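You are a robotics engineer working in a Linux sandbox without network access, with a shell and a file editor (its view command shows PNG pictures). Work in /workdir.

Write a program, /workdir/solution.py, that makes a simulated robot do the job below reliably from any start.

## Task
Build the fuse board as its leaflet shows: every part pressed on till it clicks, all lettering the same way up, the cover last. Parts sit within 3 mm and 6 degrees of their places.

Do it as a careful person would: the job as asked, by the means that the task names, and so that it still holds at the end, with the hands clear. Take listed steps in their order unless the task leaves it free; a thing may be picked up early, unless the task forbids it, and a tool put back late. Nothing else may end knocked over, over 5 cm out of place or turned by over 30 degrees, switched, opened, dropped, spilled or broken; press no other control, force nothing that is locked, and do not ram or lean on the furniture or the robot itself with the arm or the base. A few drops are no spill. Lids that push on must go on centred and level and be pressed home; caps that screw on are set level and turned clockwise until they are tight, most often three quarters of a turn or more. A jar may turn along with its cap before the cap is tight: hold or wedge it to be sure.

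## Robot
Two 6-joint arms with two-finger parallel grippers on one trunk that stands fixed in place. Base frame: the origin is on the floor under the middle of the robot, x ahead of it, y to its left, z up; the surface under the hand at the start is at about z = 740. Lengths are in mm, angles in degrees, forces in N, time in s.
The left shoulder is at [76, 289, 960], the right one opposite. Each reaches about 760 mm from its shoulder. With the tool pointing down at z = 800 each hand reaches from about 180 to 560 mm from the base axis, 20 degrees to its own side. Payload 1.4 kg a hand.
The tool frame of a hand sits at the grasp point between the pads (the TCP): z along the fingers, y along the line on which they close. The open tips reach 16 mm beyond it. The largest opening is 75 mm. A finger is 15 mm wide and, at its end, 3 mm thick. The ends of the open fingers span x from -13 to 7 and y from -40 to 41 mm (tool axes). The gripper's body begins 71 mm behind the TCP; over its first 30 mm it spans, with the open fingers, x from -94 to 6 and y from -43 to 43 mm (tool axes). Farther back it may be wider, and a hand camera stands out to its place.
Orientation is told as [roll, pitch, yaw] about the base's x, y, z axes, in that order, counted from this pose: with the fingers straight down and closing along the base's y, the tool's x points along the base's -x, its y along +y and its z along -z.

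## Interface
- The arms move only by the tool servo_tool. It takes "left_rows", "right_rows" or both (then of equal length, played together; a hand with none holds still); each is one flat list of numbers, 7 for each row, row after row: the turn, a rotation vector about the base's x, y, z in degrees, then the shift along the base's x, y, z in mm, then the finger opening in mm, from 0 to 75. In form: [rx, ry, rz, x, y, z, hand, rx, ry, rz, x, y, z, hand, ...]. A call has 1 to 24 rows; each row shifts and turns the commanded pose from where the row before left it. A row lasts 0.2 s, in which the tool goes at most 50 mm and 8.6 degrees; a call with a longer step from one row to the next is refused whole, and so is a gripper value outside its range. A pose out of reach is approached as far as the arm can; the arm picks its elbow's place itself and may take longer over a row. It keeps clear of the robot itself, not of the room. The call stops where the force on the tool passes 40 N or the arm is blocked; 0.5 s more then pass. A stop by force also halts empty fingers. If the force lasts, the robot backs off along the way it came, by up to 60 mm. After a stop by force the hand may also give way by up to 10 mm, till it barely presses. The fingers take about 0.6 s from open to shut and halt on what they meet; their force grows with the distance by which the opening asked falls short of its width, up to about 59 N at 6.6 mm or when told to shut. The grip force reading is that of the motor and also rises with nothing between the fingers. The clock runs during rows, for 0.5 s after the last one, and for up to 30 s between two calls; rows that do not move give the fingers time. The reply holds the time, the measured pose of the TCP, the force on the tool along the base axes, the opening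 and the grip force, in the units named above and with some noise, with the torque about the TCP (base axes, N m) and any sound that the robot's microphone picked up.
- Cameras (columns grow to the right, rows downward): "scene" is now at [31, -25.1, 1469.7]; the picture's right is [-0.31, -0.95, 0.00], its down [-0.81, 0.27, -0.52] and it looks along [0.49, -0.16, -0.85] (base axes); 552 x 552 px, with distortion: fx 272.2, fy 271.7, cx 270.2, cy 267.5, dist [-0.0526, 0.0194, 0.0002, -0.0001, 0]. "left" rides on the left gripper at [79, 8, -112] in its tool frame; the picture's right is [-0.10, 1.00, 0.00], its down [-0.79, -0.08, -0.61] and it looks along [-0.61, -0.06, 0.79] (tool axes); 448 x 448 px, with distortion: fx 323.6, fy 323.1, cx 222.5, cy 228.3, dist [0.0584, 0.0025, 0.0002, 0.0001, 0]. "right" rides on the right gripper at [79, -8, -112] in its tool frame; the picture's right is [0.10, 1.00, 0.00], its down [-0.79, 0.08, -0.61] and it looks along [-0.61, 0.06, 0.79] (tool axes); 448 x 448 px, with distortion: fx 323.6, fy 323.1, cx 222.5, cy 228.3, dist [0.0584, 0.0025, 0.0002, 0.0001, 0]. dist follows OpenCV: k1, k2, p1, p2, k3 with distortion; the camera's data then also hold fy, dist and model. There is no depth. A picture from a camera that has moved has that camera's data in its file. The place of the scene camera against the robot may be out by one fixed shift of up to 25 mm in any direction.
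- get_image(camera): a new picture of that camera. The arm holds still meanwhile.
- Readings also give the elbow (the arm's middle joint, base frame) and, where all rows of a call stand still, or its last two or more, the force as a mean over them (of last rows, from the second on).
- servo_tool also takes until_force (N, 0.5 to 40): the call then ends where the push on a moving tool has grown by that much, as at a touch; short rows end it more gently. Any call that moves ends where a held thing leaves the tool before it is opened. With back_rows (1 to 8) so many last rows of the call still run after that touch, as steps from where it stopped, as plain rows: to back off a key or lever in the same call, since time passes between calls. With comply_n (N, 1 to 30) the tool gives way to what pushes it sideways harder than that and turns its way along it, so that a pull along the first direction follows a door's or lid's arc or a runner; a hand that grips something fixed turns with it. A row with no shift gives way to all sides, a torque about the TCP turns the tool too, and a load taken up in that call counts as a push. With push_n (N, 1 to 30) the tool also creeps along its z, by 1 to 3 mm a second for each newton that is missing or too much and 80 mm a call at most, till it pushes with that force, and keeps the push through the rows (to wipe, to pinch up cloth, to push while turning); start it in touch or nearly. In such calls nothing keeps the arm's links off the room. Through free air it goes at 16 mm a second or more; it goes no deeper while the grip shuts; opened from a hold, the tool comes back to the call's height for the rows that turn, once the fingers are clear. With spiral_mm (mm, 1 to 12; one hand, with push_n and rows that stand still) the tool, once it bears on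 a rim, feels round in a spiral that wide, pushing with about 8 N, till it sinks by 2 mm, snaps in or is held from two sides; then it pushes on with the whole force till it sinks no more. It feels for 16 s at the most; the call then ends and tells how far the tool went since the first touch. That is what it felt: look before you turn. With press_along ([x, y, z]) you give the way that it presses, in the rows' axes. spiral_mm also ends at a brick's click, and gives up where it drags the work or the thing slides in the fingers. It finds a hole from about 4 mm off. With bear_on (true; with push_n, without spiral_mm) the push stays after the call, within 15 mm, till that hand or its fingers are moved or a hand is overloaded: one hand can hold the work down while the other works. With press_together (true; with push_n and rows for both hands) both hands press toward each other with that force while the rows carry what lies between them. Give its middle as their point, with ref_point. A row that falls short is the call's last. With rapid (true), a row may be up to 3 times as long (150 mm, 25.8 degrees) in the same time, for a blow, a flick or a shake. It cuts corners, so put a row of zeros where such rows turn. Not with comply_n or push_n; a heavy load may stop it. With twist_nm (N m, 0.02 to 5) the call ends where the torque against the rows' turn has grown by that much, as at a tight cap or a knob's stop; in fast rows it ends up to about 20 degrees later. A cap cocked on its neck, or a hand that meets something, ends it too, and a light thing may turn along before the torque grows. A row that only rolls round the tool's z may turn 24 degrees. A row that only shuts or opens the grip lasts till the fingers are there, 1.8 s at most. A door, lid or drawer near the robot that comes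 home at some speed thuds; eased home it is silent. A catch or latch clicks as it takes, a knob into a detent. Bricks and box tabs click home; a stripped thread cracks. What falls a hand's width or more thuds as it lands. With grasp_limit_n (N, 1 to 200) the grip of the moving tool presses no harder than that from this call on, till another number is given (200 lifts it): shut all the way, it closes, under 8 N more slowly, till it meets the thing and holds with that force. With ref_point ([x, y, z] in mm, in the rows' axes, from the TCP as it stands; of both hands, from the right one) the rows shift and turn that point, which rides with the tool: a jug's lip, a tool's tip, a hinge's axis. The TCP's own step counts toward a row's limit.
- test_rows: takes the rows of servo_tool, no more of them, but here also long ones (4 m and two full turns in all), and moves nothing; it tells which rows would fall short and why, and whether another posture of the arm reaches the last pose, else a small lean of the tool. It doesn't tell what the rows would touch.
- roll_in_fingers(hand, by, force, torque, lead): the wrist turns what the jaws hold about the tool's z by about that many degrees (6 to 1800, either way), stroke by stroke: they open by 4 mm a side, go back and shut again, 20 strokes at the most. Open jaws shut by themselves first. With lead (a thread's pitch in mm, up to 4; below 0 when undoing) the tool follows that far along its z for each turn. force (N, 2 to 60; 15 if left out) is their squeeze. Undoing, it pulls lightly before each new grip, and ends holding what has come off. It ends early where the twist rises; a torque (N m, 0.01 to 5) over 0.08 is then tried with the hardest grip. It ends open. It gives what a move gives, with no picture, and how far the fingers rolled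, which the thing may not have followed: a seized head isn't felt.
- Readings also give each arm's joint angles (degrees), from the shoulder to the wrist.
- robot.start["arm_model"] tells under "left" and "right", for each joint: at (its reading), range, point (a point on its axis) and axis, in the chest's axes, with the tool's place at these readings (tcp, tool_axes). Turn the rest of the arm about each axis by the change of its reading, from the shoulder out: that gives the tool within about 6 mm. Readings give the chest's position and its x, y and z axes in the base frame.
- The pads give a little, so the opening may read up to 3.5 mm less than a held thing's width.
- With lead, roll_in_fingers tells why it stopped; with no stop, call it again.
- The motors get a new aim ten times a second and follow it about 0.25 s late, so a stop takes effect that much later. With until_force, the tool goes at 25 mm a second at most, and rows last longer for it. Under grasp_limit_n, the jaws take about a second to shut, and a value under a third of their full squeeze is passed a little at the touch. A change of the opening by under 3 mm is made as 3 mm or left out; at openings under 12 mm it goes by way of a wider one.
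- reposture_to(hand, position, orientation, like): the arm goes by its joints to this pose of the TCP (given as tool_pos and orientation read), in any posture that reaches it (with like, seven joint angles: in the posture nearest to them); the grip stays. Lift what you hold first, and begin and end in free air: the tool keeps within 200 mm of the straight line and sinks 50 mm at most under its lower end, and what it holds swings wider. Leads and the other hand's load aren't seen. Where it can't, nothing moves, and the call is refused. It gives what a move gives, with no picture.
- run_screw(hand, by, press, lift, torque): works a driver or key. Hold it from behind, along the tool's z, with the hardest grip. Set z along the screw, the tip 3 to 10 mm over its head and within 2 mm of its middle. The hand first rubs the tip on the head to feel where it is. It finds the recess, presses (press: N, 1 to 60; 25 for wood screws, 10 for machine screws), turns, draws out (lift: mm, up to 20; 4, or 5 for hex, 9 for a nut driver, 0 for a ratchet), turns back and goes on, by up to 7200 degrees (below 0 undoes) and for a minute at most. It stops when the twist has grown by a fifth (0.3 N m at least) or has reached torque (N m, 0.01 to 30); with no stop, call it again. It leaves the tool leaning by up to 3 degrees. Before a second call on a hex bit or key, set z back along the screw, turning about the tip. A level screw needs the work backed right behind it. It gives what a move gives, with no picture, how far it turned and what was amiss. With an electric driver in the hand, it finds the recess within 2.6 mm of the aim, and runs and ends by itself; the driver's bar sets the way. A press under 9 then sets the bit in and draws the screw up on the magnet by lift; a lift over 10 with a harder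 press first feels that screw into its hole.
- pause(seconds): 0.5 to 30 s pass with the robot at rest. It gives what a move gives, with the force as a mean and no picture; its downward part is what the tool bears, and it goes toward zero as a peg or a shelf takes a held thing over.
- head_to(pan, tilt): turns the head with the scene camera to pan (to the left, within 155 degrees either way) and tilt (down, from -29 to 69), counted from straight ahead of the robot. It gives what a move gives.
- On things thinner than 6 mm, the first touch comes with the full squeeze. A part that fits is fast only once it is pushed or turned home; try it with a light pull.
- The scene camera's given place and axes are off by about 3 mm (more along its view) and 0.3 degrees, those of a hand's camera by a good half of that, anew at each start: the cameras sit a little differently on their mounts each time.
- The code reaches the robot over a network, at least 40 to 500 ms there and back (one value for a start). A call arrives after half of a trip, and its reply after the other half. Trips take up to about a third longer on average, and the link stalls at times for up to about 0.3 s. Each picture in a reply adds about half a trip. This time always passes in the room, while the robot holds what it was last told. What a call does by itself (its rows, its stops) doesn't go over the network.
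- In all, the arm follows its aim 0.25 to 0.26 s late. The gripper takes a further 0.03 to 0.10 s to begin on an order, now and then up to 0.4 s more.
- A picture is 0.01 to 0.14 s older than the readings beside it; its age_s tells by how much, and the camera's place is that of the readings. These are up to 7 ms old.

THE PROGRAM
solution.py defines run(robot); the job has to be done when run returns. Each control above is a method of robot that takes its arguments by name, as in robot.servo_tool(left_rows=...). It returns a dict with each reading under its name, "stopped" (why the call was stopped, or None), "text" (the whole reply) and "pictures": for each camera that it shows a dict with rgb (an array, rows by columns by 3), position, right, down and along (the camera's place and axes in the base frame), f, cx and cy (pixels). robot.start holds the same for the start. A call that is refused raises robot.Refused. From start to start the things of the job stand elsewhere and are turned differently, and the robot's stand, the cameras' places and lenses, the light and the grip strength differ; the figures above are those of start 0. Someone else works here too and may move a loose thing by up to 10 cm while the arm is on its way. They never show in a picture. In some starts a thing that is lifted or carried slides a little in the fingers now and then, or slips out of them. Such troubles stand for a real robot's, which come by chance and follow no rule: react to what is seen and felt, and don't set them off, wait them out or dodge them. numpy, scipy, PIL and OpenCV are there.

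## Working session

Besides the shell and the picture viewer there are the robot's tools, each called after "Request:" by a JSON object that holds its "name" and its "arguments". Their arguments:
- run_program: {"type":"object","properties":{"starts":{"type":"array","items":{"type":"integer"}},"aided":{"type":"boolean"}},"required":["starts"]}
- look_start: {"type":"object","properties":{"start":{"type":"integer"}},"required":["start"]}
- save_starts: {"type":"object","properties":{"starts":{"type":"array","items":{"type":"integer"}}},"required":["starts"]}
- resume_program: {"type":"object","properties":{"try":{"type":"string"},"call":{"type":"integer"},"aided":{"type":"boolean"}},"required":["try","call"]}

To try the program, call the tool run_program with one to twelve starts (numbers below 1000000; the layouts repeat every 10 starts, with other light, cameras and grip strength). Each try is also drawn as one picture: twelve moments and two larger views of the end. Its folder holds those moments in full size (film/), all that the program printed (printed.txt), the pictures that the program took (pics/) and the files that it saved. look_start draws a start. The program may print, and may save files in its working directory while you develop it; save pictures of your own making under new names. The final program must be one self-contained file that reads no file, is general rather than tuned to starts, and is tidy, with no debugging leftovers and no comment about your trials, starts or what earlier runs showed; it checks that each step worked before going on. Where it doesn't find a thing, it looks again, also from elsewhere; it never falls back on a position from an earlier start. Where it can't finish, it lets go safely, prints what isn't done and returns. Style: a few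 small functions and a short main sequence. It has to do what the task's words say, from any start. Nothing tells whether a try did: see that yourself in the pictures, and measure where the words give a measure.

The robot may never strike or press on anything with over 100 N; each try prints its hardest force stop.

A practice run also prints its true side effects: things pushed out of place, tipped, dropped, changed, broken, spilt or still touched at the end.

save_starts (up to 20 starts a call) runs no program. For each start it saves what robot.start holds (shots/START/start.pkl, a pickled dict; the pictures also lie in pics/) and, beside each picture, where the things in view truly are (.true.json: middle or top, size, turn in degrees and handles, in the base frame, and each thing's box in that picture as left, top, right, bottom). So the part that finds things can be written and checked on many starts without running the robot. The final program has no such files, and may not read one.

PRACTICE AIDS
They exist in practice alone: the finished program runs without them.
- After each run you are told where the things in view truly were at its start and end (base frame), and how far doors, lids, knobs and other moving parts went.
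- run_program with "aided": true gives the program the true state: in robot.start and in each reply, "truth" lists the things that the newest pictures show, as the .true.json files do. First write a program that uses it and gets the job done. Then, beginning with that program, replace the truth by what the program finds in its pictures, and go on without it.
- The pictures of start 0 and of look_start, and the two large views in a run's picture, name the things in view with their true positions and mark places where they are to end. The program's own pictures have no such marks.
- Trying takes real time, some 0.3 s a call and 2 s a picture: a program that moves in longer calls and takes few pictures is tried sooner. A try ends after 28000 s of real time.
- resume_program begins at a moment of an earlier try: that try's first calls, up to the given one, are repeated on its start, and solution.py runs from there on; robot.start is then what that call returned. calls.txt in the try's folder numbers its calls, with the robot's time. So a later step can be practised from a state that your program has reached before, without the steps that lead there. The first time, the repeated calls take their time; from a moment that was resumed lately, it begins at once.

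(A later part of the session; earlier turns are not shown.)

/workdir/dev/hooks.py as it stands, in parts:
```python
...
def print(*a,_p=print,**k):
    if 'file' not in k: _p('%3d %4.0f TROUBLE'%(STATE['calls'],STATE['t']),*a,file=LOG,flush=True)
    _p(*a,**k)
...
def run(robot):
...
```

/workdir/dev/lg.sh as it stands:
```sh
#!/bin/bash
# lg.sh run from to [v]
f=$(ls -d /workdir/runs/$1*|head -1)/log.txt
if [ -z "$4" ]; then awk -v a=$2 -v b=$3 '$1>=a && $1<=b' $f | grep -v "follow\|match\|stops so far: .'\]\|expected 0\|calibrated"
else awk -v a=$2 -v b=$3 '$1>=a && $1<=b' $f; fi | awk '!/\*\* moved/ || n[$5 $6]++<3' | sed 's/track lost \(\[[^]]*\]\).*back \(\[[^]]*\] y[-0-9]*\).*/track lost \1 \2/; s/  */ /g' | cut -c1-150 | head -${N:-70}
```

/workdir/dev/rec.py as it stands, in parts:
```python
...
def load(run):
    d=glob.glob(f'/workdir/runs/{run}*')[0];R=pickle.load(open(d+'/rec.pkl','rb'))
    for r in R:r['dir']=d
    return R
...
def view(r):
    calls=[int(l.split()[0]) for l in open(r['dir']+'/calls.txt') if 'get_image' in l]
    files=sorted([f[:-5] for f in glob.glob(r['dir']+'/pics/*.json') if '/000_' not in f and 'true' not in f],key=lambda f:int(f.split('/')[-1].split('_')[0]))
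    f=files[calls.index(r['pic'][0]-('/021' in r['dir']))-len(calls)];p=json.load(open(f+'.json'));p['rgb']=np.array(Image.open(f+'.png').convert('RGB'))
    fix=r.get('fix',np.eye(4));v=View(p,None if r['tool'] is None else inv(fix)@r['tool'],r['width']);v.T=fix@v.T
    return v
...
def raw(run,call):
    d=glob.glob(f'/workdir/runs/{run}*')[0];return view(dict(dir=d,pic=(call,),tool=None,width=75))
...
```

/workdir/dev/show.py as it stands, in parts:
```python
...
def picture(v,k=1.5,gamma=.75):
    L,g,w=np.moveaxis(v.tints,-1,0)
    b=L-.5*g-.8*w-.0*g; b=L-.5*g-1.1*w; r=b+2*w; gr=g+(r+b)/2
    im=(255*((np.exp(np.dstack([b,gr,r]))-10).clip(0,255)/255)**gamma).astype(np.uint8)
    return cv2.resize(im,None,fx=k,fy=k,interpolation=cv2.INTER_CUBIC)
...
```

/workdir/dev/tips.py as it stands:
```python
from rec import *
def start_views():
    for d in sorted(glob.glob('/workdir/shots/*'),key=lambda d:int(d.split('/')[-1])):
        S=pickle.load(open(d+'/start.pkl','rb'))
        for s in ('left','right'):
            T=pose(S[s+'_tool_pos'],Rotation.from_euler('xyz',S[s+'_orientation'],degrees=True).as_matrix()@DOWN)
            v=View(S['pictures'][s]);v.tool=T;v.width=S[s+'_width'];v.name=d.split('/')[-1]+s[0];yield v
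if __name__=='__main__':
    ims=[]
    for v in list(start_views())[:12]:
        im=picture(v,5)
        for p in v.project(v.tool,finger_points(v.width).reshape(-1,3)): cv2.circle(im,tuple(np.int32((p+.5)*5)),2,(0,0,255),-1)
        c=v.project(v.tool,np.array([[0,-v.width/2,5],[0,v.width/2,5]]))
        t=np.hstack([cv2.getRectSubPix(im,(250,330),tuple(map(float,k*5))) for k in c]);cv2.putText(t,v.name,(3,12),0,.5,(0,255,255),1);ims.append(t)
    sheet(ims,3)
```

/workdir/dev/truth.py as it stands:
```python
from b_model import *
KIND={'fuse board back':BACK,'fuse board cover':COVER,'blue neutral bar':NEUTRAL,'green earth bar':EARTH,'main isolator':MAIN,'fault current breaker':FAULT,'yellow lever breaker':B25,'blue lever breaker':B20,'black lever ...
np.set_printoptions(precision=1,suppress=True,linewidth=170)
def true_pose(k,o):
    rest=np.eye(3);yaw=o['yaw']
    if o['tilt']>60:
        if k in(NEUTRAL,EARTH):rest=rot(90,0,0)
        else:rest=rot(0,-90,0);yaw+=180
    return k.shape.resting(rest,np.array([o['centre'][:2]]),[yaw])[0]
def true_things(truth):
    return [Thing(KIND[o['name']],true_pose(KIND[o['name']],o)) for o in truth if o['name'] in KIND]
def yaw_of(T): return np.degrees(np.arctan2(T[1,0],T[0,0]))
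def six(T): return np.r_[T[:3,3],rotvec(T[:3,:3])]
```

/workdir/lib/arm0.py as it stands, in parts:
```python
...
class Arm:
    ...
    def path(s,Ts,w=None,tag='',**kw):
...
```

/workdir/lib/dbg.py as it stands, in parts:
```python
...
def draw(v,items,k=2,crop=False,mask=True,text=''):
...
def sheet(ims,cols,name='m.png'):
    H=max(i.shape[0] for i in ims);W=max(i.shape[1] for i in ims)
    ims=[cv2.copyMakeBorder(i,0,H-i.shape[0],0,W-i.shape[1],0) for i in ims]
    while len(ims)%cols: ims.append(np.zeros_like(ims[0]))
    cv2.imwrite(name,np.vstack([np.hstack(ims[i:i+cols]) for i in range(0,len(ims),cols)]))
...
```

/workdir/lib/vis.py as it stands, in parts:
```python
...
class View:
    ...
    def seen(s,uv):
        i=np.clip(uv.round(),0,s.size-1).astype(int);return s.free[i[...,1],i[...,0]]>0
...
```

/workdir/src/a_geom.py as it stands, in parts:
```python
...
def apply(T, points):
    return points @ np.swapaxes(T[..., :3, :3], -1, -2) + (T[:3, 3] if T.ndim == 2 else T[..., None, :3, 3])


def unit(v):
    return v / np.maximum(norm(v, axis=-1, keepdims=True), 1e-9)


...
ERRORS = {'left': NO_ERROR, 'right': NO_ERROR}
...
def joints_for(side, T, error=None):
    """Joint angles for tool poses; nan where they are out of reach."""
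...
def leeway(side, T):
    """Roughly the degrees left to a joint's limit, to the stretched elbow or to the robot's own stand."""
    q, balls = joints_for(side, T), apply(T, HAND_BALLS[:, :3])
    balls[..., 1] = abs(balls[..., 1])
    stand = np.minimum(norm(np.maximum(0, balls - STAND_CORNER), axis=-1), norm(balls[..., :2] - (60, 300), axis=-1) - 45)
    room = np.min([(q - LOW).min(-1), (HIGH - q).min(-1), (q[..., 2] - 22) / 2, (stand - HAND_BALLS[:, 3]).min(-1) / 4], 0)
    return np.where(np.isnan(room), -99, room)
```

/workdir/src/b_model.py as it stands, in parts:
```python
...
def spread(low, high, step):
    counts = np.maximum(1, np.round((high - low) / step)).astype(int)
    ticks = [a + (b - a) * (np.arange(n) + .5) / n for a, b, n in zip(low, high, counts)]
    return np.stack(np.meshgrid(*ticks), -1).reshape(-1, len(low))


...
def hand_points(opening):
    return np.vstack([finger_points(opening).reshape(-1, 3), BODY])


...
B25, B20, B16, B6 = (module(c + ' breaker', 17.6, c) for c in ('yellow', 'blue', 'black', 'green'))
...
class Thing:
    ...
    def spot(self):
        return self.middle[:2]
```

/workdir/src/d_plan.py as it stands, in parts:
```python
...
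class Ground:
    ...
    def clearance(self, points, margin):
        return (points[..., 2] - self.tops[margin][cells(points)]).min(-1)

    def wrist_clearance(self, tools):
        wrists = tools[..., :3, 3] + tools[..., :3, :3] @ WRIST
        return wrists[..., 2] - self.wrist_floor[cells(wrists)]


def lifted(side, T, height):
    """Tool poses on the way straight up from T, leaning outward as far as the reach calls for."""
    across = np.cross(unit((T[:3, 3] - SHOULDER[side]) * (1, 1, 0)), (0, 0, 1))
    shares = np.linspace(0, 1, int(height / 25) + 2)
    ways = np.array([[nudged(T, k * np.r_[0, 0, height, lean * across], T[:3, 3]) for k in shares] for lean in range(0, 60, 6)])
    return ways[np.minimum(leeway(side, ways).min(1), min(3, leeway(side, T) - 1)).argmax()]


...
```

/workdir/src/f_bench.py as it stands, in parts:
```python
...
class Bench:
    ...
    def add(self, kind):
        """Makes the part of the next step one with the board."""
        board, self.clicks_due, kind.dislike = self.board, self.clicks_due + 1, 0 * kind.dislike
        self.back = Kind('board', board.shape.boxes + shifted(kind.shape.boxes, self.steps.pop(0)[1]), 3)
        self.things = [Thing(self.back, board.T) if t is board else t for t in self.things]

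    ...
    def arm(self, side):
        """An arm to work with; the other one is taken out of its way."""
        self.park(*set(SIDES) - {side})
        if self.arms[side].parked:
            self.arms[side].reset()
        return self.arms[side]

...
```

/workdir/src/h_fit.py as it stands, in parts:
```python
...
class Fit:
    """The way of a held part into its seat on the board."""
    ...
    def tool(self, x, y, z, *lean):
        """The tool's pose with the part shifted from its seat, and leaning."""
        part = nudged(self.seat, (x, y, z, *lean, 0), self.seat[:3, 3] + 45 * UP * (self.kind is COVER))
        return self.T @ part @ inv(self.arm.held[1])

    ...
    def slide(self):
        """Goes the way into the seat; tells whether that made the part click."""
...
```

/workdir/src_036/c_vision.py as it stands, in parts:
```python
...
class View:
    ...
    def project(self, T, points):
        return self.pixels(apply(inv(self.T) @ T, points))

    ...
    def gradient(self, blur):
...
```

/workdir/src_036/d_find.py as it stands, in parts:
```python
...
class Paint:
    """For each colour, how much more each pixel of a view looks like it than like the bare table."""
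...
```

View /workdir/m.png

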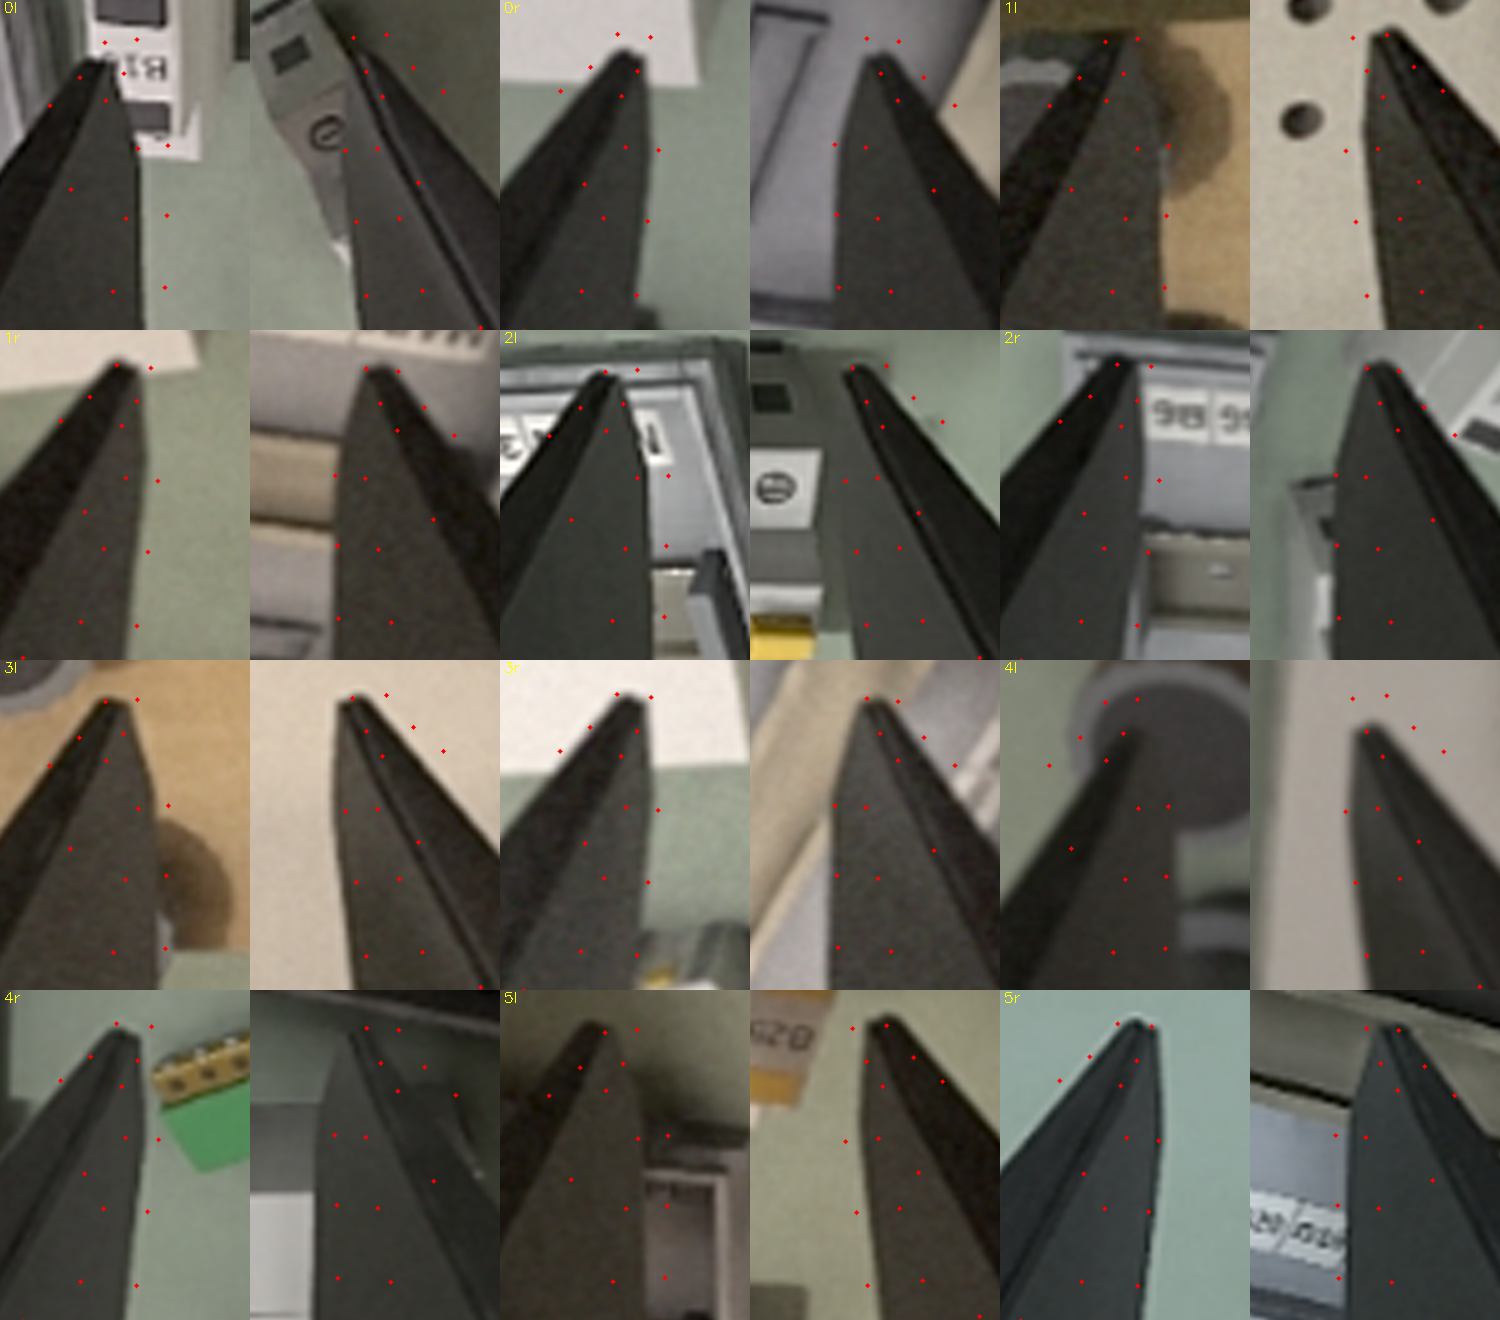

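```bash
cd /workdir/dev; cat > tips2.py <<'E'
from tips import *
from scipy.optimize import minimize
TIP=np.array([(7,9.5,-24),(7,5,-6),(6,2.2,16),(6,0,16),(0,0,16),(-8,0,12),(-22,0,-8),(-36,0,-26)],float)
def outline(TIP,opening):
    P=np.linspace(TIP[:-1],TIP[1:],9)[1::2].reshape(-1,3);D=np.tile(np.diff(TIP,axis=0),(4,1))
    return np.vstack([(P+(0,opening/2,0))*(1,k,1) for k in (-1,1)]),np.vstack([unit(D)*(k,1,k) for k in (-1,1)])
def votes(v,TIP,S,blur=.8):
    P,D=outline(TIP,v.width);n=unit(v.project(v.tool,P+D)-v.project(v.tool,P))[:,::-1]*(-1,1)
    px=np.float32(v.project(v.tool,P-S[:,None]))
    gx,gy=(cv2.remap(np.ascontiguousarray(g[...,0]),px,None,cv2.INTER_CUBIC if len(S)<50 else cv2.INTER_LINEAR) for g in v.gradient(blur))
    return np.sqrt(np.clip(gx*n[:,0]+gy*n[:,1],0,None)+.01).mean(1)
G=spread(np.full(3,-6.25),np.full(3,6.25),.5)
def run_views(run,most=4):
    R=load(run);out={'left':[],'right':[]};seen=set()
    for r in R:
        if 'fix' in r and r['pic'][0] not in seen and r['width']>50 and 'span' not in r and len(out[r['pic'][1]])<most:
            seen.add(r['pic'][0]);T=inv(r['fix'])@r['tool'];v=view(dict(r,tool=None,fix=np.eye(4)));v.tool=T;v.width=r['width'];v.name=run[-2:]+r['pic'][1][0];out[r['pic'][1]].append(v)
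    return [o for o in out.values() if o]
if __name__=='__main__':
    groups=[[v] for v in start_views()]+[g for s in range(30,40) for g in run_views('038_start%d'%s)]
    def vv(g,TIP,S,blur=.8): return sum(votes(v,TIP,S,blur) for v in g)/len(g)
    free=[(0,1),(1,1),(2,1),(2,2),(4,0),(5,0),(6,0),(7,0)]
    def build(p):
        T=TIP.copy()
        for (i,j),d in zip(free,p): T[i,j]+=d
        T[3,2]=T[2,2];return T
    for it in range(4):
        S=np.array([G[vv(g,TIP,G,1.2 if it==0 else .8).argmax()] for g in groups]);m=np.median(S,0) if it<2 else S.mean(0)
        print('mean',S.mean(0),'std',S.std(0),'score',np.mean([vv(g,TIP,s[None])[0] for g,s in zip(groups,S)]))
        r=minimize(lambda p:-sum(vv(g,build(p),(s-m)[None],1.2 if it<2 else .8)[0] for g,s in zip(groups,S)),np.zeros(8),method='Powell',options=dict(xtol=.03,ftol=1e-4,maxfev=400));TIP=build(r.x);print(TIP.tolist().__repr__()[:0],TIP.ravel())
    for g,s in zip(groups,S):
        if len(g)>1: print(g[0].name,s,[G[votes(v,TIP,G).argmax()].tolist() for v in g])
    pickle.dump((TIP,S),open('tips.pkl','wb'))
    ims=[]
    for g,s in list(zip(groups,S))[:9]:
        v=g[0];im=picture(v,5)
        for p in v.project(v.tool,outline(TIP,v.width)[0]-s): cv2.circle(im,tuple(np.int32((p+.5)*5)),2,(0,0,255),-1)
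        c=v.project(v.tool,np.array([[0,-v.width/2,0],[0,v.width/2,0]]))
        t=np.hstack([cv2.getRectSubPix(im,(250,400),tuple(map(float,k*5))) for k in c]);cv2.putText(t,v.name+str(s),(3,12),0,.5,(0,255,255),1);ims.append(t)
    sheet(ims,3)
E
time python3 tips2.py
```

```text
mean [-0.6  0.2  0.5] std [1.4 1.2 1.6] score 0.5087178637735443
 [  7.   11.2 -24.    7.    5.4  -6.    6.    2.8  15.2   6.    0.   15.2   4.6   0.   16.   -9.3   0.   12.  -23.7   0.   -8.  -34.1   0.  -26. ]
mean [-0.2  0.2  0.2] std [1.4 1.2 1.7] score 0.5507812401221143
 [  7.   11.8 -24.    7.    5.8  -6.    6.    3.1  16.    6.    0.   16.    4.    0.   16.   -9.3   0.   12.  -23.2   0.   -8.  -33.9   0.  -26. ]
mean [0.2 0.2 0.4] std [1.4 1.2 1.7] score 0.5474541380716568
 [  7.   11.3 -24.    7.    5.5  -6.    6.    2.9  15.5   6.    0.   15.5  -3.3   0.   16.   -8.2   0.   12.  -23.5   0.   -8.  -34.2   0.  -26. ]
mean [-0.1  0.2  0.2] std [1.4 1.2 1.6] score 0.5545546963075894
 [  7.   11.2 -24.    7.    5.5  -6.    6.    2.9  15.5   6.    0.   15.5  -3.1   0.   16.   -8.2   0.   12.  -23.5   0.   -8.  -34.1   0.  -26. ]
30l [ 1.5  0.  -1. ] [[1.5, 0.0, -1.0], [1.5, 0.0, -1.5], [1.5, 0.0, -1.0], [1.5, 0.0, -1.5]]
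30r [-1.5  0.   0. ] [[-1.5, 0.0, -0.5], [-3.5, 1.0, 2.5], [-1.0, 0.0, -0.5], [-1.5, 0.0, 0.0]]
31l [-1.  -2.5  1. ] [[-1.5, -2.5, 1.0], [-1.5, -2.5, 1.0], [-0.5, -2.5, 1.0], [-0.5, -2.5, 1.0]]
31r [ 0.  0. -1.] [[0.0, 0.0, -0.5], [-0.5, -0.5, -1.0], [-2.5, 2.0, 4.5], [2.5, 1.5, -5.0]]
32l [-0.5 -2.5  1.5] [[-0.5, -2.0, 1.5], [-0.5, -2.5, 1.0], [-0.5, -3.0, 1.5], [-1.0, -2.0, 2.0]]
32r [ 1.5 -2.   1. ] [[1.5, -2.0, 1.0], [-0.5, -0.5, 4.5], [1.5, -2.5, 0.5], [1.5, -2.0, 1.0]]
33l [ 0.5 -1.5  0.5] [[1.0, -1.0, 0.0], [1.0, -1.0, 0.5], [0.5, -1.5, 0.0], [0.5, -1.5, 0.0]]
33r [2.  1.5 0.5] [[2.0, 1.0, 0.0], [-1.0, 3.5, 5.5], [1.5, 1.5, 1.0], [2.0, 1.0, 0.5]]
34l [-2.  0.  2.] [[-2.0, 0.0, 2.0], [-2.0, 0.0, 1.5], [-2.0, 0.0, 2.5], [-1.5, 0.0, 2.0]]
34r [ 0.5  1.5 -1. ] [[1.0, 1.0, -2.0], [0.5, 1.5, -0.5], [1.0, 1.5, -1.5], [0.5, 1.5, -1.0]]
35l [ 1.   1.5 -1.5] [[0.5, 1.5, -1.0], [1.0, 2.0, -1.0], [1.0, 2.0, -1.5], [0.5, 1.5, -1.0]]
35r [ 3. -2. -5.] [[3.5, -2.0, -6.0], [3.0, -2.0, -5.5], [3.0, -2.5, -5.0], [3.5, -1.0, -5.5]]
36l [-0.5  0.5  0.5] [[-1.0, 0.5, 0.5], [-0.5, 1.0, 0.5], [-0.5, 1.0, 0.0], [-0.5, 0.0, 0.5]]
36r [-0.5 -0.5 -0.5] [[-0.5, -0.5, -0.5], [5.0, -2.0, -3.0], [0.0, -0.5, -0.5], [-0.5, -0.5, -1.0]]
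37l [-0.5 -1.   2. ] [[-1.0, -0.5, 2.0], [0.0, -1.5, 1.5], [0.0, -1.5, 2.5], [-1.0, -0.5, 2.0]]
37r [-3.   0.5  2.5] [[-3.0, 0.0, 2.0], [-3.0, 0.5, 2.0], [-3.0, 1.0, 4.0], [-3.0, 0.5, 2.5]]
38l [0.  1.5 0.5] [[0.0, 2.0, 0.5], [0.0, 1.5, 0.5], [0.5, 1.5, -0.5], [0.0, 1.5, 0.5]]
38r [-1.  -0.5  1. ] [[-1.0, -0.5, 1.5], [-1.0, -0.5, 1.5], [-1.0, -1.0, 1.0], [-1.5, -1.0, 1.5]]
39l [ 1.  0. -2.] [[1.0, 0.0, -2.0], [1.0, 0.0, -2.0], [1.0, 0.0, -2.0], [1.5, 0.0, -2.0]]
39r [ 0.   1.5 -0.5] [[-0.5, 2.0, 0.5], [2.0, 0.5, -4.0], [0.0, 1.0, 0.0], [-0.5, 1.5, 0.0]]
real	1m30.093s
user	1m24.417s
sys	0m5.739s
```

View /workdir/m.png

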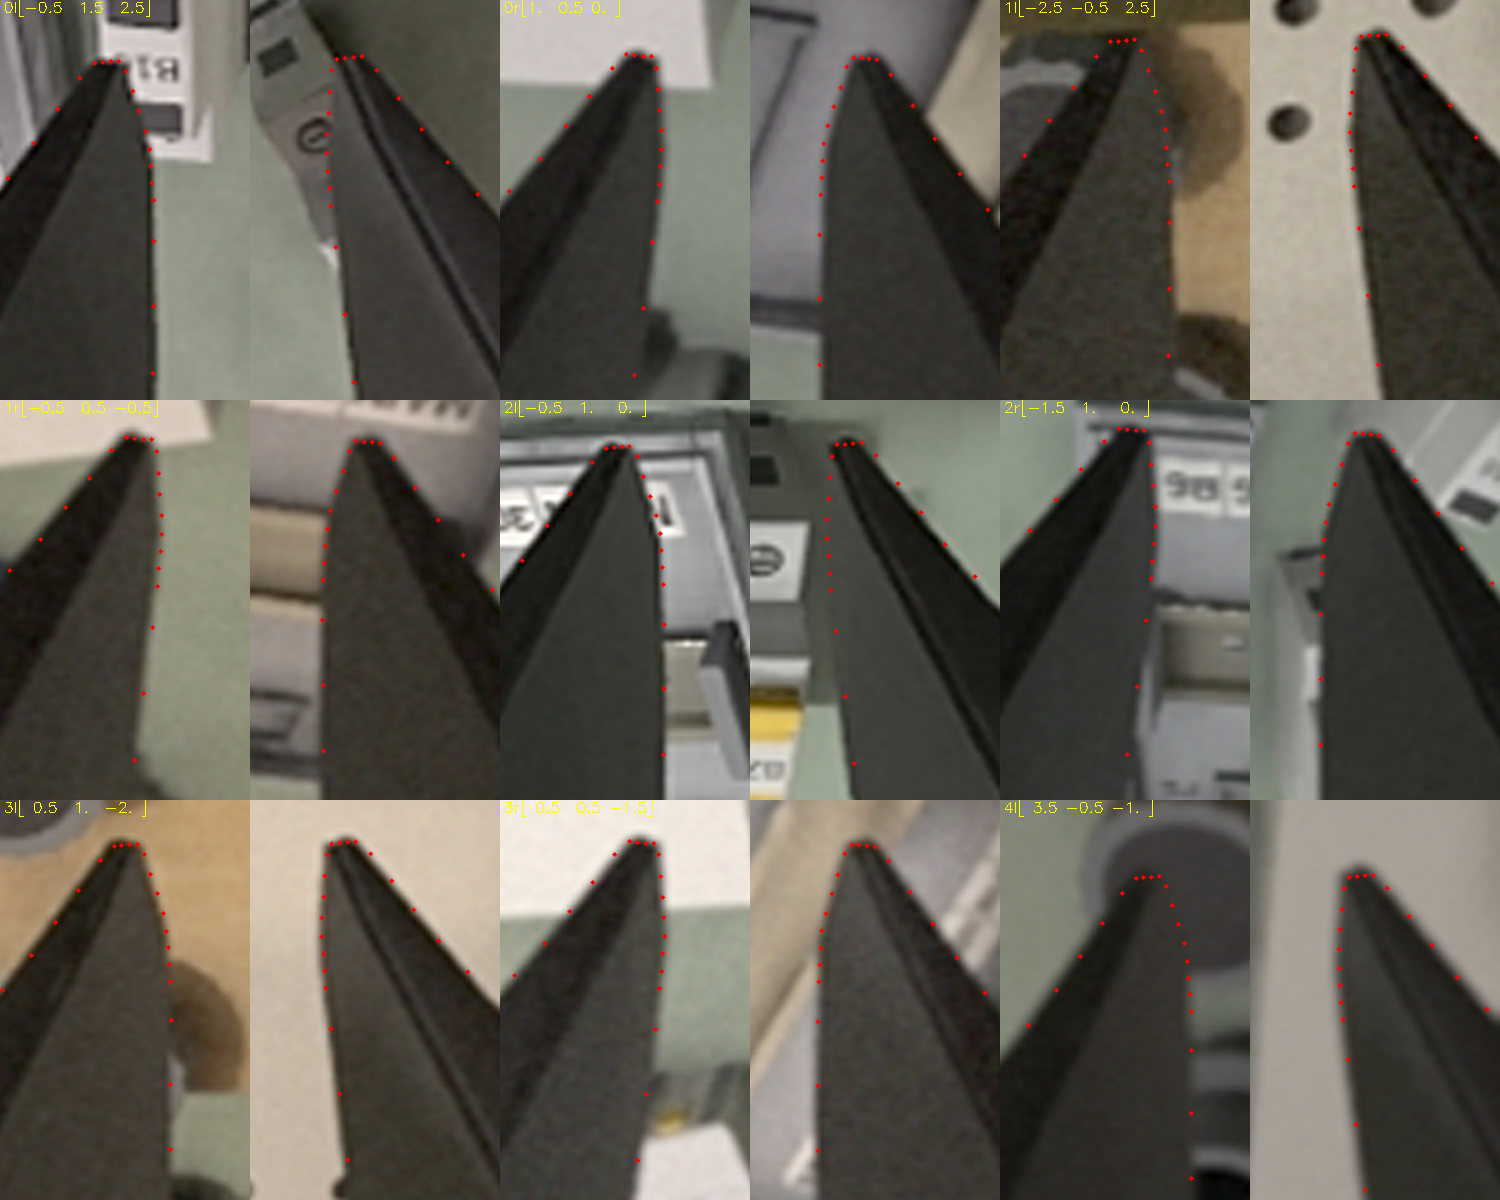

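```bash
cd /workdir; grep -h "!!" runs/03[68]_start*/log.txt | grep -v "heard: snap'\] None" | sed 's/^ *[0-9]* *[0-9]* *!! //; s/[0-9]\+/N/g' | cut -c1-420 | sort | uniq -c | sort -rn | head -14; N=60 dev/lg.sh 038_start37 570 695 | grep -v moved
```

```text
     69 servo_tool ['stops so far: N'] None
      7 head_to ['stops so far: N'] None
      6 servo_tool ['stopped in row N (right hand): the held thing left the tool; the commanded pose is now the measured one'] stopped in row N (right hand): the held thing left the tool; the commanded pose is now the measured one
      5 servo_tool ['the right forearm leant on something, up to N N', 'stops so far: N'] None
      5 servo_tool ['heard: snap, pop'] None
      4 servo_tool ['stopped in row N (left hand): the held thing left the tool; the commanded pose is now the measured one'] stopped in row N (left hand): the held thing left the tool; the commanded pose is now the measured one
      2 servo_tool ['heard: snap, snap'] None
      2 servo_tool ['heard: pop, pop'] None
      2 servo_tool ['heard: pop'] None
      1 servo_tool ['the right forearm leant on something, up to N N', 'stops so far: N', 'stopped in row N (right hand): the arm was blocked; the commanded pose is now the measured one'] stopped in row N (right hand): the arm was blocked; the commanded pose is now the measured one
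      1 servo_tool ['stops so far: N', 'stopped in row N (left hand): the arm was blocked; the commanded pose is now the measured one'] stopped in row N (left hand): the arm was blocked; the commanded pose is now the measured one
      1 servo_tool ['stopped in row N (right hand): the arm was blocked; the commanded pose is now the measured one'] stopped in row N (right hand): the arm was blocked; the commanded pose is now the measured one
      1 servo_tool ['stopped in row N (right hand): the arm was blocked (hand on something outside); the commanded pose is now the measured one'] stopped in row N (right hand): the arm was blocked (hand on something outside); the commanded pose is now the measured one
      1 servo_tool ['stopped in row N (left hand): the force on the tool passed its limit at N N (the readings are from after the stop); the commanded pose is now the measured one'] stopped in row N (left hand): the force on the tool passed its limit at N N (the readings are from after the stop); the commanded pose is now the measured one
570 1081 off [0.3 0.6 0.2] [483.0, -166.0] y-76 t t0) green(63.8,-0.4,6 y-2 t1)
577 1091 !! servo_tool ['heard: snap'] None
577 1091 let_go [ 495.8 -224.1 801.7] [0.8, 0.6, 26.4]
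578 1092 !! servo_tool ['heard: pop'] None
579 1093 !! servo_tool ['heard: snap'] None
580 1095 -> True
583 1100 track lost [] [483.0, -166.0] y-77
583 1100 PICK green breaker [720.9 132.1] left x -52.5 lean 53
586 1110 identify green breaker 0.59 [722.7 135. 777.9] off [ 1. -0.] yaw -63 up 1.00 ['green lever [719.0, 132.0] y-63 t0 z740.0'] pic 586
594 1119 TROUBLE the green breaker is not where it should be
598 1126 track lost [] [483.0, -166.0] y-77
598 1126 PICK green breaker [720.9 132.1] left x -52.5 lean 53
601 1136 identify green breaker 0.57 [722.2 135.4 778.3] off [-0.2 -0.6] yaw -63 up 1.00 ['green lever [719.0, 132.0] y-63 t0 z740.0'] pic 601
605 1141 TROUBLE the green breaker is not where it should be
609 1149 track lost [] [483.0, -166.0] y-77
609 1149 PICK green breaker [720.9 132.1] left x -52.5 lean 53
612 1158 identify green breaker 0.57 [722.6 135.7 777.9] off [ 0.3 -0.4] yaw -63 up 1.00 ['green lever [719.0, 132.0] y-63 t0 z740.0'] pic 612
617 1166 !! servo_tool ['stopped in row 3 (left hand): the force on the tool passed its limit at 40 N (the readings are from after the stop); the comm
617 1166 TROUBLE the left arm stopped in row 3 (left hand): the force on the tool passed its limit at 40 N (the readings are from after the stop); the
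621 1174 track lost [] [483.0, -166.0] y-77
621 1174 PICK green breaker [714. 145.8] left x -52.5 lean 53
623 1183 identify green breaker 0.38 [729. 150. 774.6] off [15. 4.1] yaw -78 up 1.00 ['green lever [717.0, 142.0] y-78 t0 z740.0'] pic 623
623 1183 TROUBLE the green breaker is not as expected
627 1192 track lost [] [483.0, -166.0] y-77
629 1199 !! servo_tool ["left hand out of reach, approached as far as the arm can: row 3 (row 3: the arm can't take that pose from this posture; short
629 1199 TROUBLE the left arm stopped in row 4 (left hand): the force on the tool passed its limit at 40 N (the readings are from after the stop); the
632 1205 track lost [] [483.0, -166.0] y-77
636 1215 identify green breaker 0.72 [723.8 143.7 776.8] off [ 7.9 -0.7] yaw -77 up 1.00 ['green lever [717.0, 142.0] y-78 t0 z740.0'] pic 636
640 1227 track lost [] [483.0, -166.0] y-77
640 1227 PICK green breaker [720.4 143.7] left x -45.0 lean 45
643 1236 identify green breaker 0.64 [722. 145.6 777.6] off [0.3 0.3] yaw -77 up 1.00 ['green lever [717.0, 142.0] y-78 t0 z740.0'] pic 643
655 1250 held w 16.8 [-2.3 0.4 4.6 -0.4 2. 0.6]
655 1250 PUT [391.7 36.2 740. ] yaw 152
661 1262 let_go [399. 45.2 803.7] [-6.3, 2.4, 2.9]
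668 1275 track lost ['green breaker'] [483.0, -166.0] y-77
671 1282 identify green breaker 0.73 [395.1 35.5 777.1] off [ 6.9 21.5] yaw 152 up 1.00 ['green lever [394.0, 38.0] y153 t0 z740.0'] pic 671
674 1290 track lost ['green breaker'] [483.0, -166.0] y-77
674 1290 TROUBLE no way is found to take the green breaker
676 1291 track lost ['green breaker'] [483.0, -166.0] y-77
679 1298 identify green breaker 0.72 [395.2 36.2 777.1] off [ 7. 22.2] yaw 153 up 1.00 ['green lever [394.0, 38.0] y153 t0 z740.0'] pic 679
682 1305 track lost [] [483.0, -166.0] y-77
682 1305 PICK green breaker [395.2 39.9] right y 0.0 lean 0
686 1314 identify green breaker 0.74 [400.3 40.1 779.9] off [-0.1 0. ] yaw 150 up 1.00 ['green lever [394.0, 38.0] y153 t0 z740.0'] pic 686
692 1323 held w 44.2 [-1.6 0.4 1.6 0.1 0.3 -0.1]
692 1323 INSERT green breaker q [ 1.2 46.6 76.3 54.3 88.6 77.5]
```

```bash
cd /workdir; N=60 dev/lg.sh 038_start37 586 629 v | grep -v "moved\|calib"; grep -h "^629.*!!\|^617.*!!" runs/038_start37/log.txt | cut -c1-700; grep -H "leant\|pop" runs/038*/log.txt | cut -c1-150; cd dev; python3 rec.py 038_start37 1.2 586 590 594 605 -616 -614 2>&1 | tail -1
```

```text
586 1110 match green breaker 0.48 [-1.4 0.5 -1.9 1.5 -2.4 0.7] pic 586
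586 1110 expected 0.57
586 1110 identify green breaker 0.59 [722.7 135. 777.9] off [ 1. -0.] yaw -63 up 1.00 ['green lever [719.0, 132.0] y-63 t0 z740.0'] pic 586
587 1114 follow 5 1 l - err [-1.3 1.5 -2. ] [-0.09 0.04 0.12 0.37 -0.05 0.12] F [-11.7, 4.8, 1.4]
588 1114 match green breaker 0.34 [ 8.9 3.6 -2.3 0.8 -0.5 0.2] pic 588
588 1114 match green breaker 0.37 [ 9.4 3.9 -2.5 0.8 -0.6 0. ] pic 588
589 1116 follow 2 1 l - err [ 3.9 -1.3 3.7] [-0.06 0.08 -0.51 -0.64 -0.02 0.35] F [-8.1, 3.1, 1.2]
590 1116 match green breaker 0.34 [-1.4 -1.3 0.5 -1. 1.2 -0.2] pic 590
590 1116 match green breaker 0.34 [-1.3 -1.3 1. -1.3 2.3 0.6] pic 590
591 1117 follow 2 1 l - err [-0.8 -0. -0.7] [ 0.06 -0.07 0.29 -0.09 0.15 -0. ] F [-16.0, 7.5, 1.2]
592 1117 match green breaker 0.33 [ 3.9 -1. -0.1 0.4 -0.5 -0.6] pic 592
592 1117 match green breaker 0.34 [ 2.2 -1.3 1.3 -1.3 2.4 -0.8] pic 592
593 1119 follow 1 1 l - err [ 3.4 -0.2 4.9] [-0.05 -0.99 1.52 -1.95 0.21 -0.13] F [-15.8, 7.2, 0.5]
594 1119 match green breaker 0.06 [ 0.5 4.3 -2. -0.1 0. -0.2] pic 594
594 1119 match green breaker 0.11 [10.9 12.7 9.9 -1.6 -2.7 -0.4] pic 594
594 1119 TROUBLE the green breaker is not where it should be
596 1125 follow 22 1 l - err [-0.7 -1.8 1.5] [ 0.01 -0.19 -0.15 0.52 -0.32 -0.06] F [3.9, 1.7, 2.0]
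598 1126 track lost [] [483.0, -166.0] y-77
598 1126 PICK green breaker [720.9 132.1] left x -52.5 lean 53
600 1136 follow 22 1 l - err [-1.5 -3.8 -3.6] [ 0.44 0.88 -1.05 0.84 0.26 0.11] F [-12.2, 6.0, -0.1]
601 1136 match green breaker 0.48 [ 2.8 2.8 -0.1 0.2 0.6 0.9] pic 601
601 1136 expected 0.56
601 1136 identify green breaker 0.57 [722.2 135.4 778.3] off [-0.2 -0.6] yaw -63 up 1.00 ['green lever [719.0, 132.0] y-63 t0 z740.0'] pic 601
602 1140 follow 5 1 l - err [-0.1 1.9 -2.6] [-0.22 -0.1 0.7 -0.54 -0.29 -0.06] F [-14.6, 5.9, 1.2]
603 1140 match green breaker 0.34 [ 5.8 -0.1 -0.9 -0.8 1.2 -1. ] pic 603
603 1140 match green breaker 0.36 [ 6.3 0.1 -0.6 -1.2 2. -1.3] pic 603
604 1141 follow 1 1 l - err [ 3.5 -0.2 4.4] [-0.09 -0.91 1.44 -1.92 0.09 -0. ] F [-15.3, 5.9, 0.7]
605 1141 match green breaker 0.05 [-0.9 4.4 1.1 -0.3 -0.1 0.3] pic 605
605 1141 match green breaker 0.11 [ 5.2 -7.9 14.5 -3.7 -0.5 -1.8] pic 605
605 1141 TROUBLE the green breaker is not where it should be
607 1148 follow 22 1 l - err [-0.5 -2.3 1.8] [ 0.44 -0.17 -0.2 0.61 0.21 0.48] F [6.2, 2.4, 2.8]
609 1149 track lost [] [483.0, -166.0] y-77
609 1149 PICK green breaker [720.9 132.1] left x -52.5 lean 53
611 1158 follow 22 1 l - err [ 0.8 -2.5 -2.1] [ 0.19 0.6 -0.64 -0.04 -0.01 -0.22] F [-10.0, 3.8, 0.6]
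612 1158 match green breaker 0.49 [3.4 2.5 0.7 0.2 1.1 1.2] pic 612
612 1158 expected 0.55
612 1158 identify green breaker 0.57 [722.6 135.7 777.9] off [ 0.3 -0.4] yaw -63 up 1.00 ['green lever [719.0, 132.0] y-63 t0 z740.0'] pic 612
613 1162 follow 5 1 l - err [-2.8 4.1 -8.6] [-0.24 0.78 -0.17 0.78 -0.05 -0.07] F [-15.3, 6.8, -0.4]
614 1162 match green breaker 0.12 [-0.5 -6.2 -2.1 -1.9 -0. -2.9] pic 614
614 1162 match green breaker 0.33 [12.2 -2.8 9.3 -1.1 -1. -1.4] pic 614
615 1164 follow 3 1 l - err [ -3.8 3.1 -10.4] [-0.1 1.02 -0.42 1.11 0.07 0.03] F [-12.6, 3.9, 0.3]
616 1164 match green breaker 0.12 [-2. -0.9 2.3 1.5 0.4 -0.7] pic 616
616 1164 match green breaker 0.35 [ 4.5 1.5 -12.1 1.5 1.2 -0. ] pic 616
617 1166 !! servo_tool ['stopped in row 3 (left hand): the force on the tool passed its limit at 40 N (the readings are from after the stop); the comm
617 1166 TROUBLE the left arm stopped in row 3 (left hand): the force on the tool passed its limit at 40 N (the readings are from after the stop); the
619 1172 follow 25 1 l - err [18.3 -8.6 52.5] [ 0.59 0.31 -13.07 8.37 -4.1 5.83] F [4.2, 2.4, 3.2]
621 1174 track lost [] [483.0, -166.0] y-77
621 1174 PICK green breaker [714. 145.8] left x -52.5 lean 53
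622 1183 follow 21 1 l - err [ 21.4 -11.1 48.1] [ 0.06 -2.21 -3.23 -2.35 0.02 -0.42] F [-8.7, 5.4, -0.4]
623 1183 match green breaker 0.36 [ 4.9 -4.8 1.8 2.8 1.8 2.5] pic 623
623 1183 expected 0.26
623 1183 identify green breaker 0.38 [729. 150. 774.6] off [15. 4.1] yaw -78 up 1.00 ['green lever [717.0, 142.0] y-78 t0 z740.0'] pic 623
623 1183 TROUBLE the green breaker is not as expected
625 1191 follow 22 1 l - err [17.1 -6.8 50.8] [ 0.03 0.63 -12.92 8.36 -4.3 5.07] F [4.3, 2.8, 3.7]
627 1192 track lost [] [483.0, -166.0] y-77
629 1199 !! servo_tool ["left hand out of reach, approached as far as the arm can: row 3 (row 3: the arm can't take that pose from this posture; short
629 1199 TROUBLE the left arm stopped in row 4 (left hand): the force on the tool passed its limit at 40 N (the readings are from after the stop); the
617 1166    !! servo_tool ['stopped in row 3 (left hand): the force on the tool passed its limit at 40 N (the readings are from after the stop); the commanded pose is now the measured one'] stopped in row 3 (left hand): the force on the tool passed its limit at 40 N (the readings are from after the stop); the commanded pose is now the measured one
629 1199    !! servo_tool ["left hand out of reach, approached as far as the arm can: row 3 (row 3: the arm can't take that pose from this posture; short by 21.0 mm and 4.0 degrees)", 'stopped in row 4 (left hand): the force on the tool passed its limit at 40 N (the readings are from after the stop); the commanded pose is now the measured one'] stopped in row 4 (left hand): the force on the tool passed its limit at 40 N (the readings are from after the stop); the commanded pose is now the measured one
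runs/038_start30/log.txt:484  884    !! servo_tool ['heard: snap, pop'] None
runs/038_start35/log.txt:531  943    !! servo_tool ['heard: pop'] None
runs/038_start37/log.txt:433  814    !! servo_tool ['heard: snap, pop'] None
runs/038_start37/log.txt:578 1092    !! servo_tool ['heard: pop'] None
```

View /workdir/m.png

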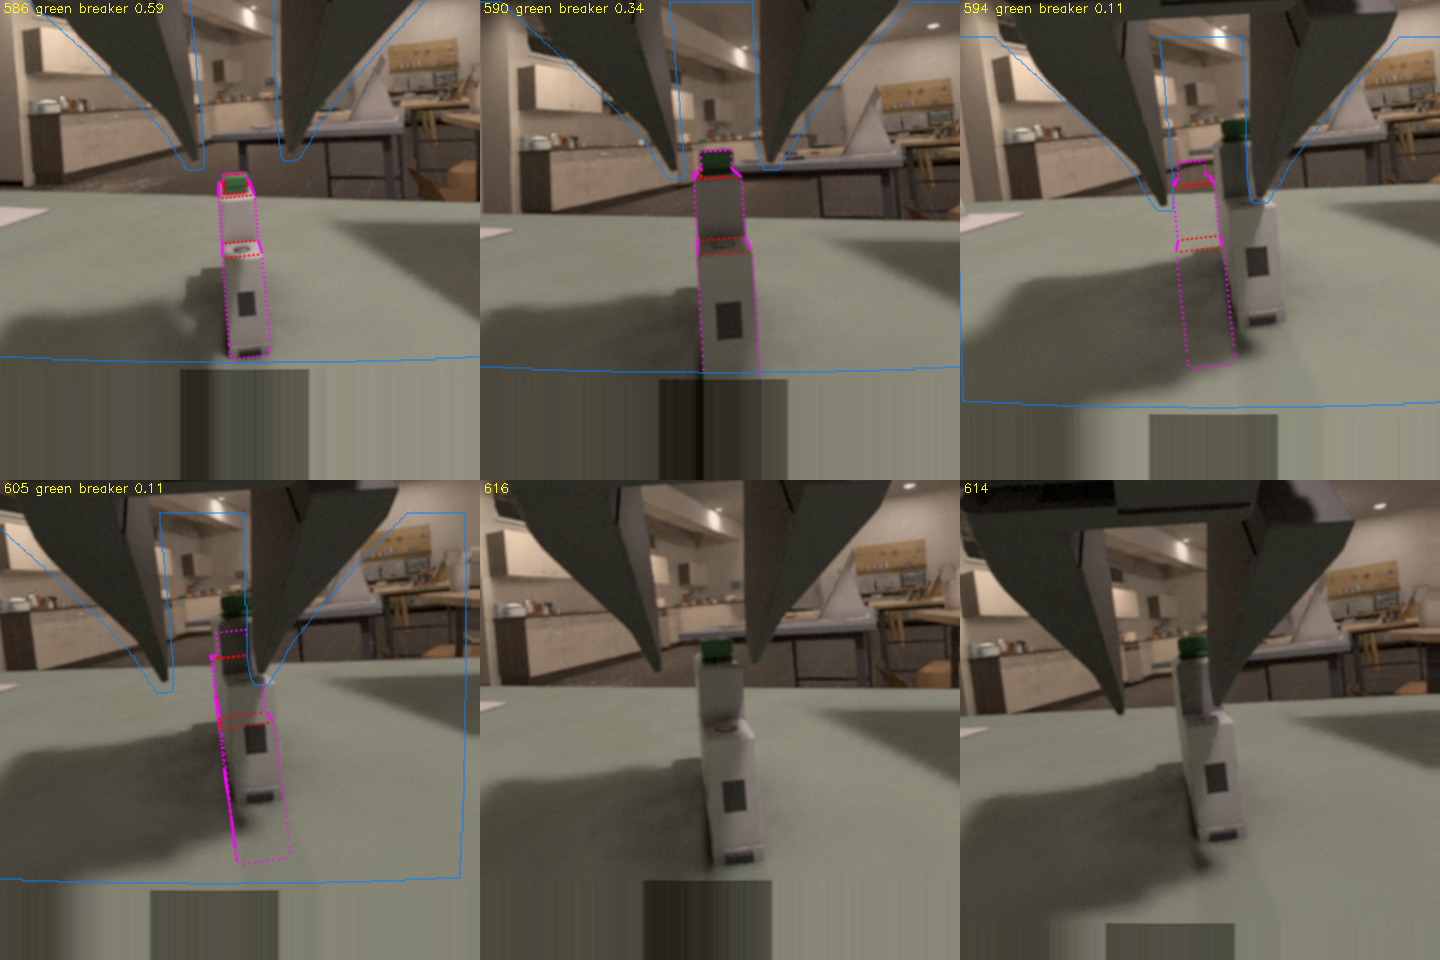

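```bash
cd /workdir; cat > dev/snapload.py <<'E'
import sys;sys.path[:0]=['/workdir/src','/workdir/dev']
import glob,pickle
import i_main
from i_main import *
from truth import *
def load(run,call):
    G=vars(i_main);N={k:v for k,v in G.items() if isinstance(v,(Kind,type))};N.update({k+'.shape':v.shape for k,v in list(N.items()) if isinstance(v,Kind)});N['robot']=None
    class U(pickle.Unpickler):
        def persistent_load(s,k): return N[k]
    bench,stage,calls,E,D=U(open(glob.glob(f'/workdir/runs/{run}*/snaps/{call}_*.pkl')[0],'rb')).load();ERRORS.update(E)
    return bench,stage
E
python3 - <<'E'
import sys;sys.path[:0]=['dev']
from snapload import *
b,(side,goal)=load('038_start34',551);arm=b.arms[side]
fit,ground=Fit(b,arm,goal),b.ground();start=fit.way[0,:5]
above = start + (0, 0, max(10, 8 - ground.clearance(apply(goal, arm.held[0].shape.rim), 16) - start[2]), 0, 0)
print(above,arm.q,leeway(side,arm.T))
for a in (above,start,(0,0,0,0,0)): print(joints_for(side,fit.tool(*a)),leeway(side,fit.tool(*a)))
T=fit.tool(*above);points=np.vstack([hand_points(0),apply(arm.held[1],arm.held[0].shape.rim)])
for h in (0,10,20,30,45,60,90): 
    L=lifted(side,T,h);print(h,leeway(side,L),ground.clearance(apply(L[-1],points),16),ground.wrist_clearance(L[-1]),joints_for(side,L[-1]))
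print([(t.kind.name,t.spot.round()) for t in b.things])
E
```

```text
[ 6.   0.  90.   0.   1.5] [ 40.2   8.6 127.6  34.4  78.8 -51.6] 11.711818909780078
[ 56.2   nan   nan   nan  86.6 -18. ] -99.0
[ 56.2  70.7  24.7  72.4  86.6 -18. ] 1.3330615924407923
[ 55.8  62.4  46.5  57.4  86.1 -18.3] 12.236468894353024
0 [-99. -99.] 8.230357145109338 182.09218172980354 [ 56.2   nan   nan   nan  86.6 -18. ]
10 [-99. -99.] 18.230357145109338 192.09218172980354 [ 56.2   nan   nan   nan  86.6 -18. ]
20 [-99. -99.] 28.230357145109338 202.09218172980354 [ 56.2   nan   nan   nan  86.6 -18. ]
30 [-99. -99. -99.] 38.23035714510934 212.09218172980354 [ 56.2   nan   nan   nan  86.6 -18. ]
45 [-99. -99. -99.] 53.23035714510934 227.09218172980354 [ 56.2   nan   nan   nan  86.6 -18. ]
60 [-99. -99. -99. -99.] 68.23035714510934 242.09218172980354 [ 56.2   nan   nan   nan  86.6 -18. ]
90 [-99. -99. -99. -99. -99.] 98.23035714510934 272.09218172980354 [ 56.2   nan   nan   nan  86.6 -18. ]
[('leaflet', array([ 658., -113.])), ('cover', array([ 302., -423.])), ('green breaker', array([344., 185.])), ('green breaker', array([465., 153.])), ('blue breaker', array([496.,  99.])), ('black breaker', array([477.,  56.])), ('board', array([ 350., -139.])), ('black breaker', array([483., -36.]))]
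```

```bash
cd /workdir/dev; python3 - <<'E'
from snapload import *
from rec import raw,draw,sheet,picture
b,_=load('038_start37',674);print([(t.kind.name,t.spot.round()) for t in b.things],b.shift)
ims=[]
for call in (668,674,682):
    v=raw('038_start37',call);v.T[:3,3]+=b.shift;p=Paint(v)
    t=[t for t in b.things if t.kind is B6][0];s,T=p.slide(t.shape,t.T,24,30);print(s,T[:3,3]-t.T[:3,3])
    ims.append(draw(v,[(t.shape,t.T)],5,480,str(call)))
ims.append(picture(v,1))
sheet(ims,4)
E
```

```text
[('leaflet', array([ 758., -221.])), ('cover', array([ 374., -421.])), ('board', array([ 488., -164.])), ('green breaker', array([395.,  36.]))] [-13.2  -4.1  -4.8]
0.3847903874946848 [0.  3.4 0. ]
0.3872910342556063 [0.  3.4 0. ]
0.3892825792260339 [0.  3.4 0. ]
```

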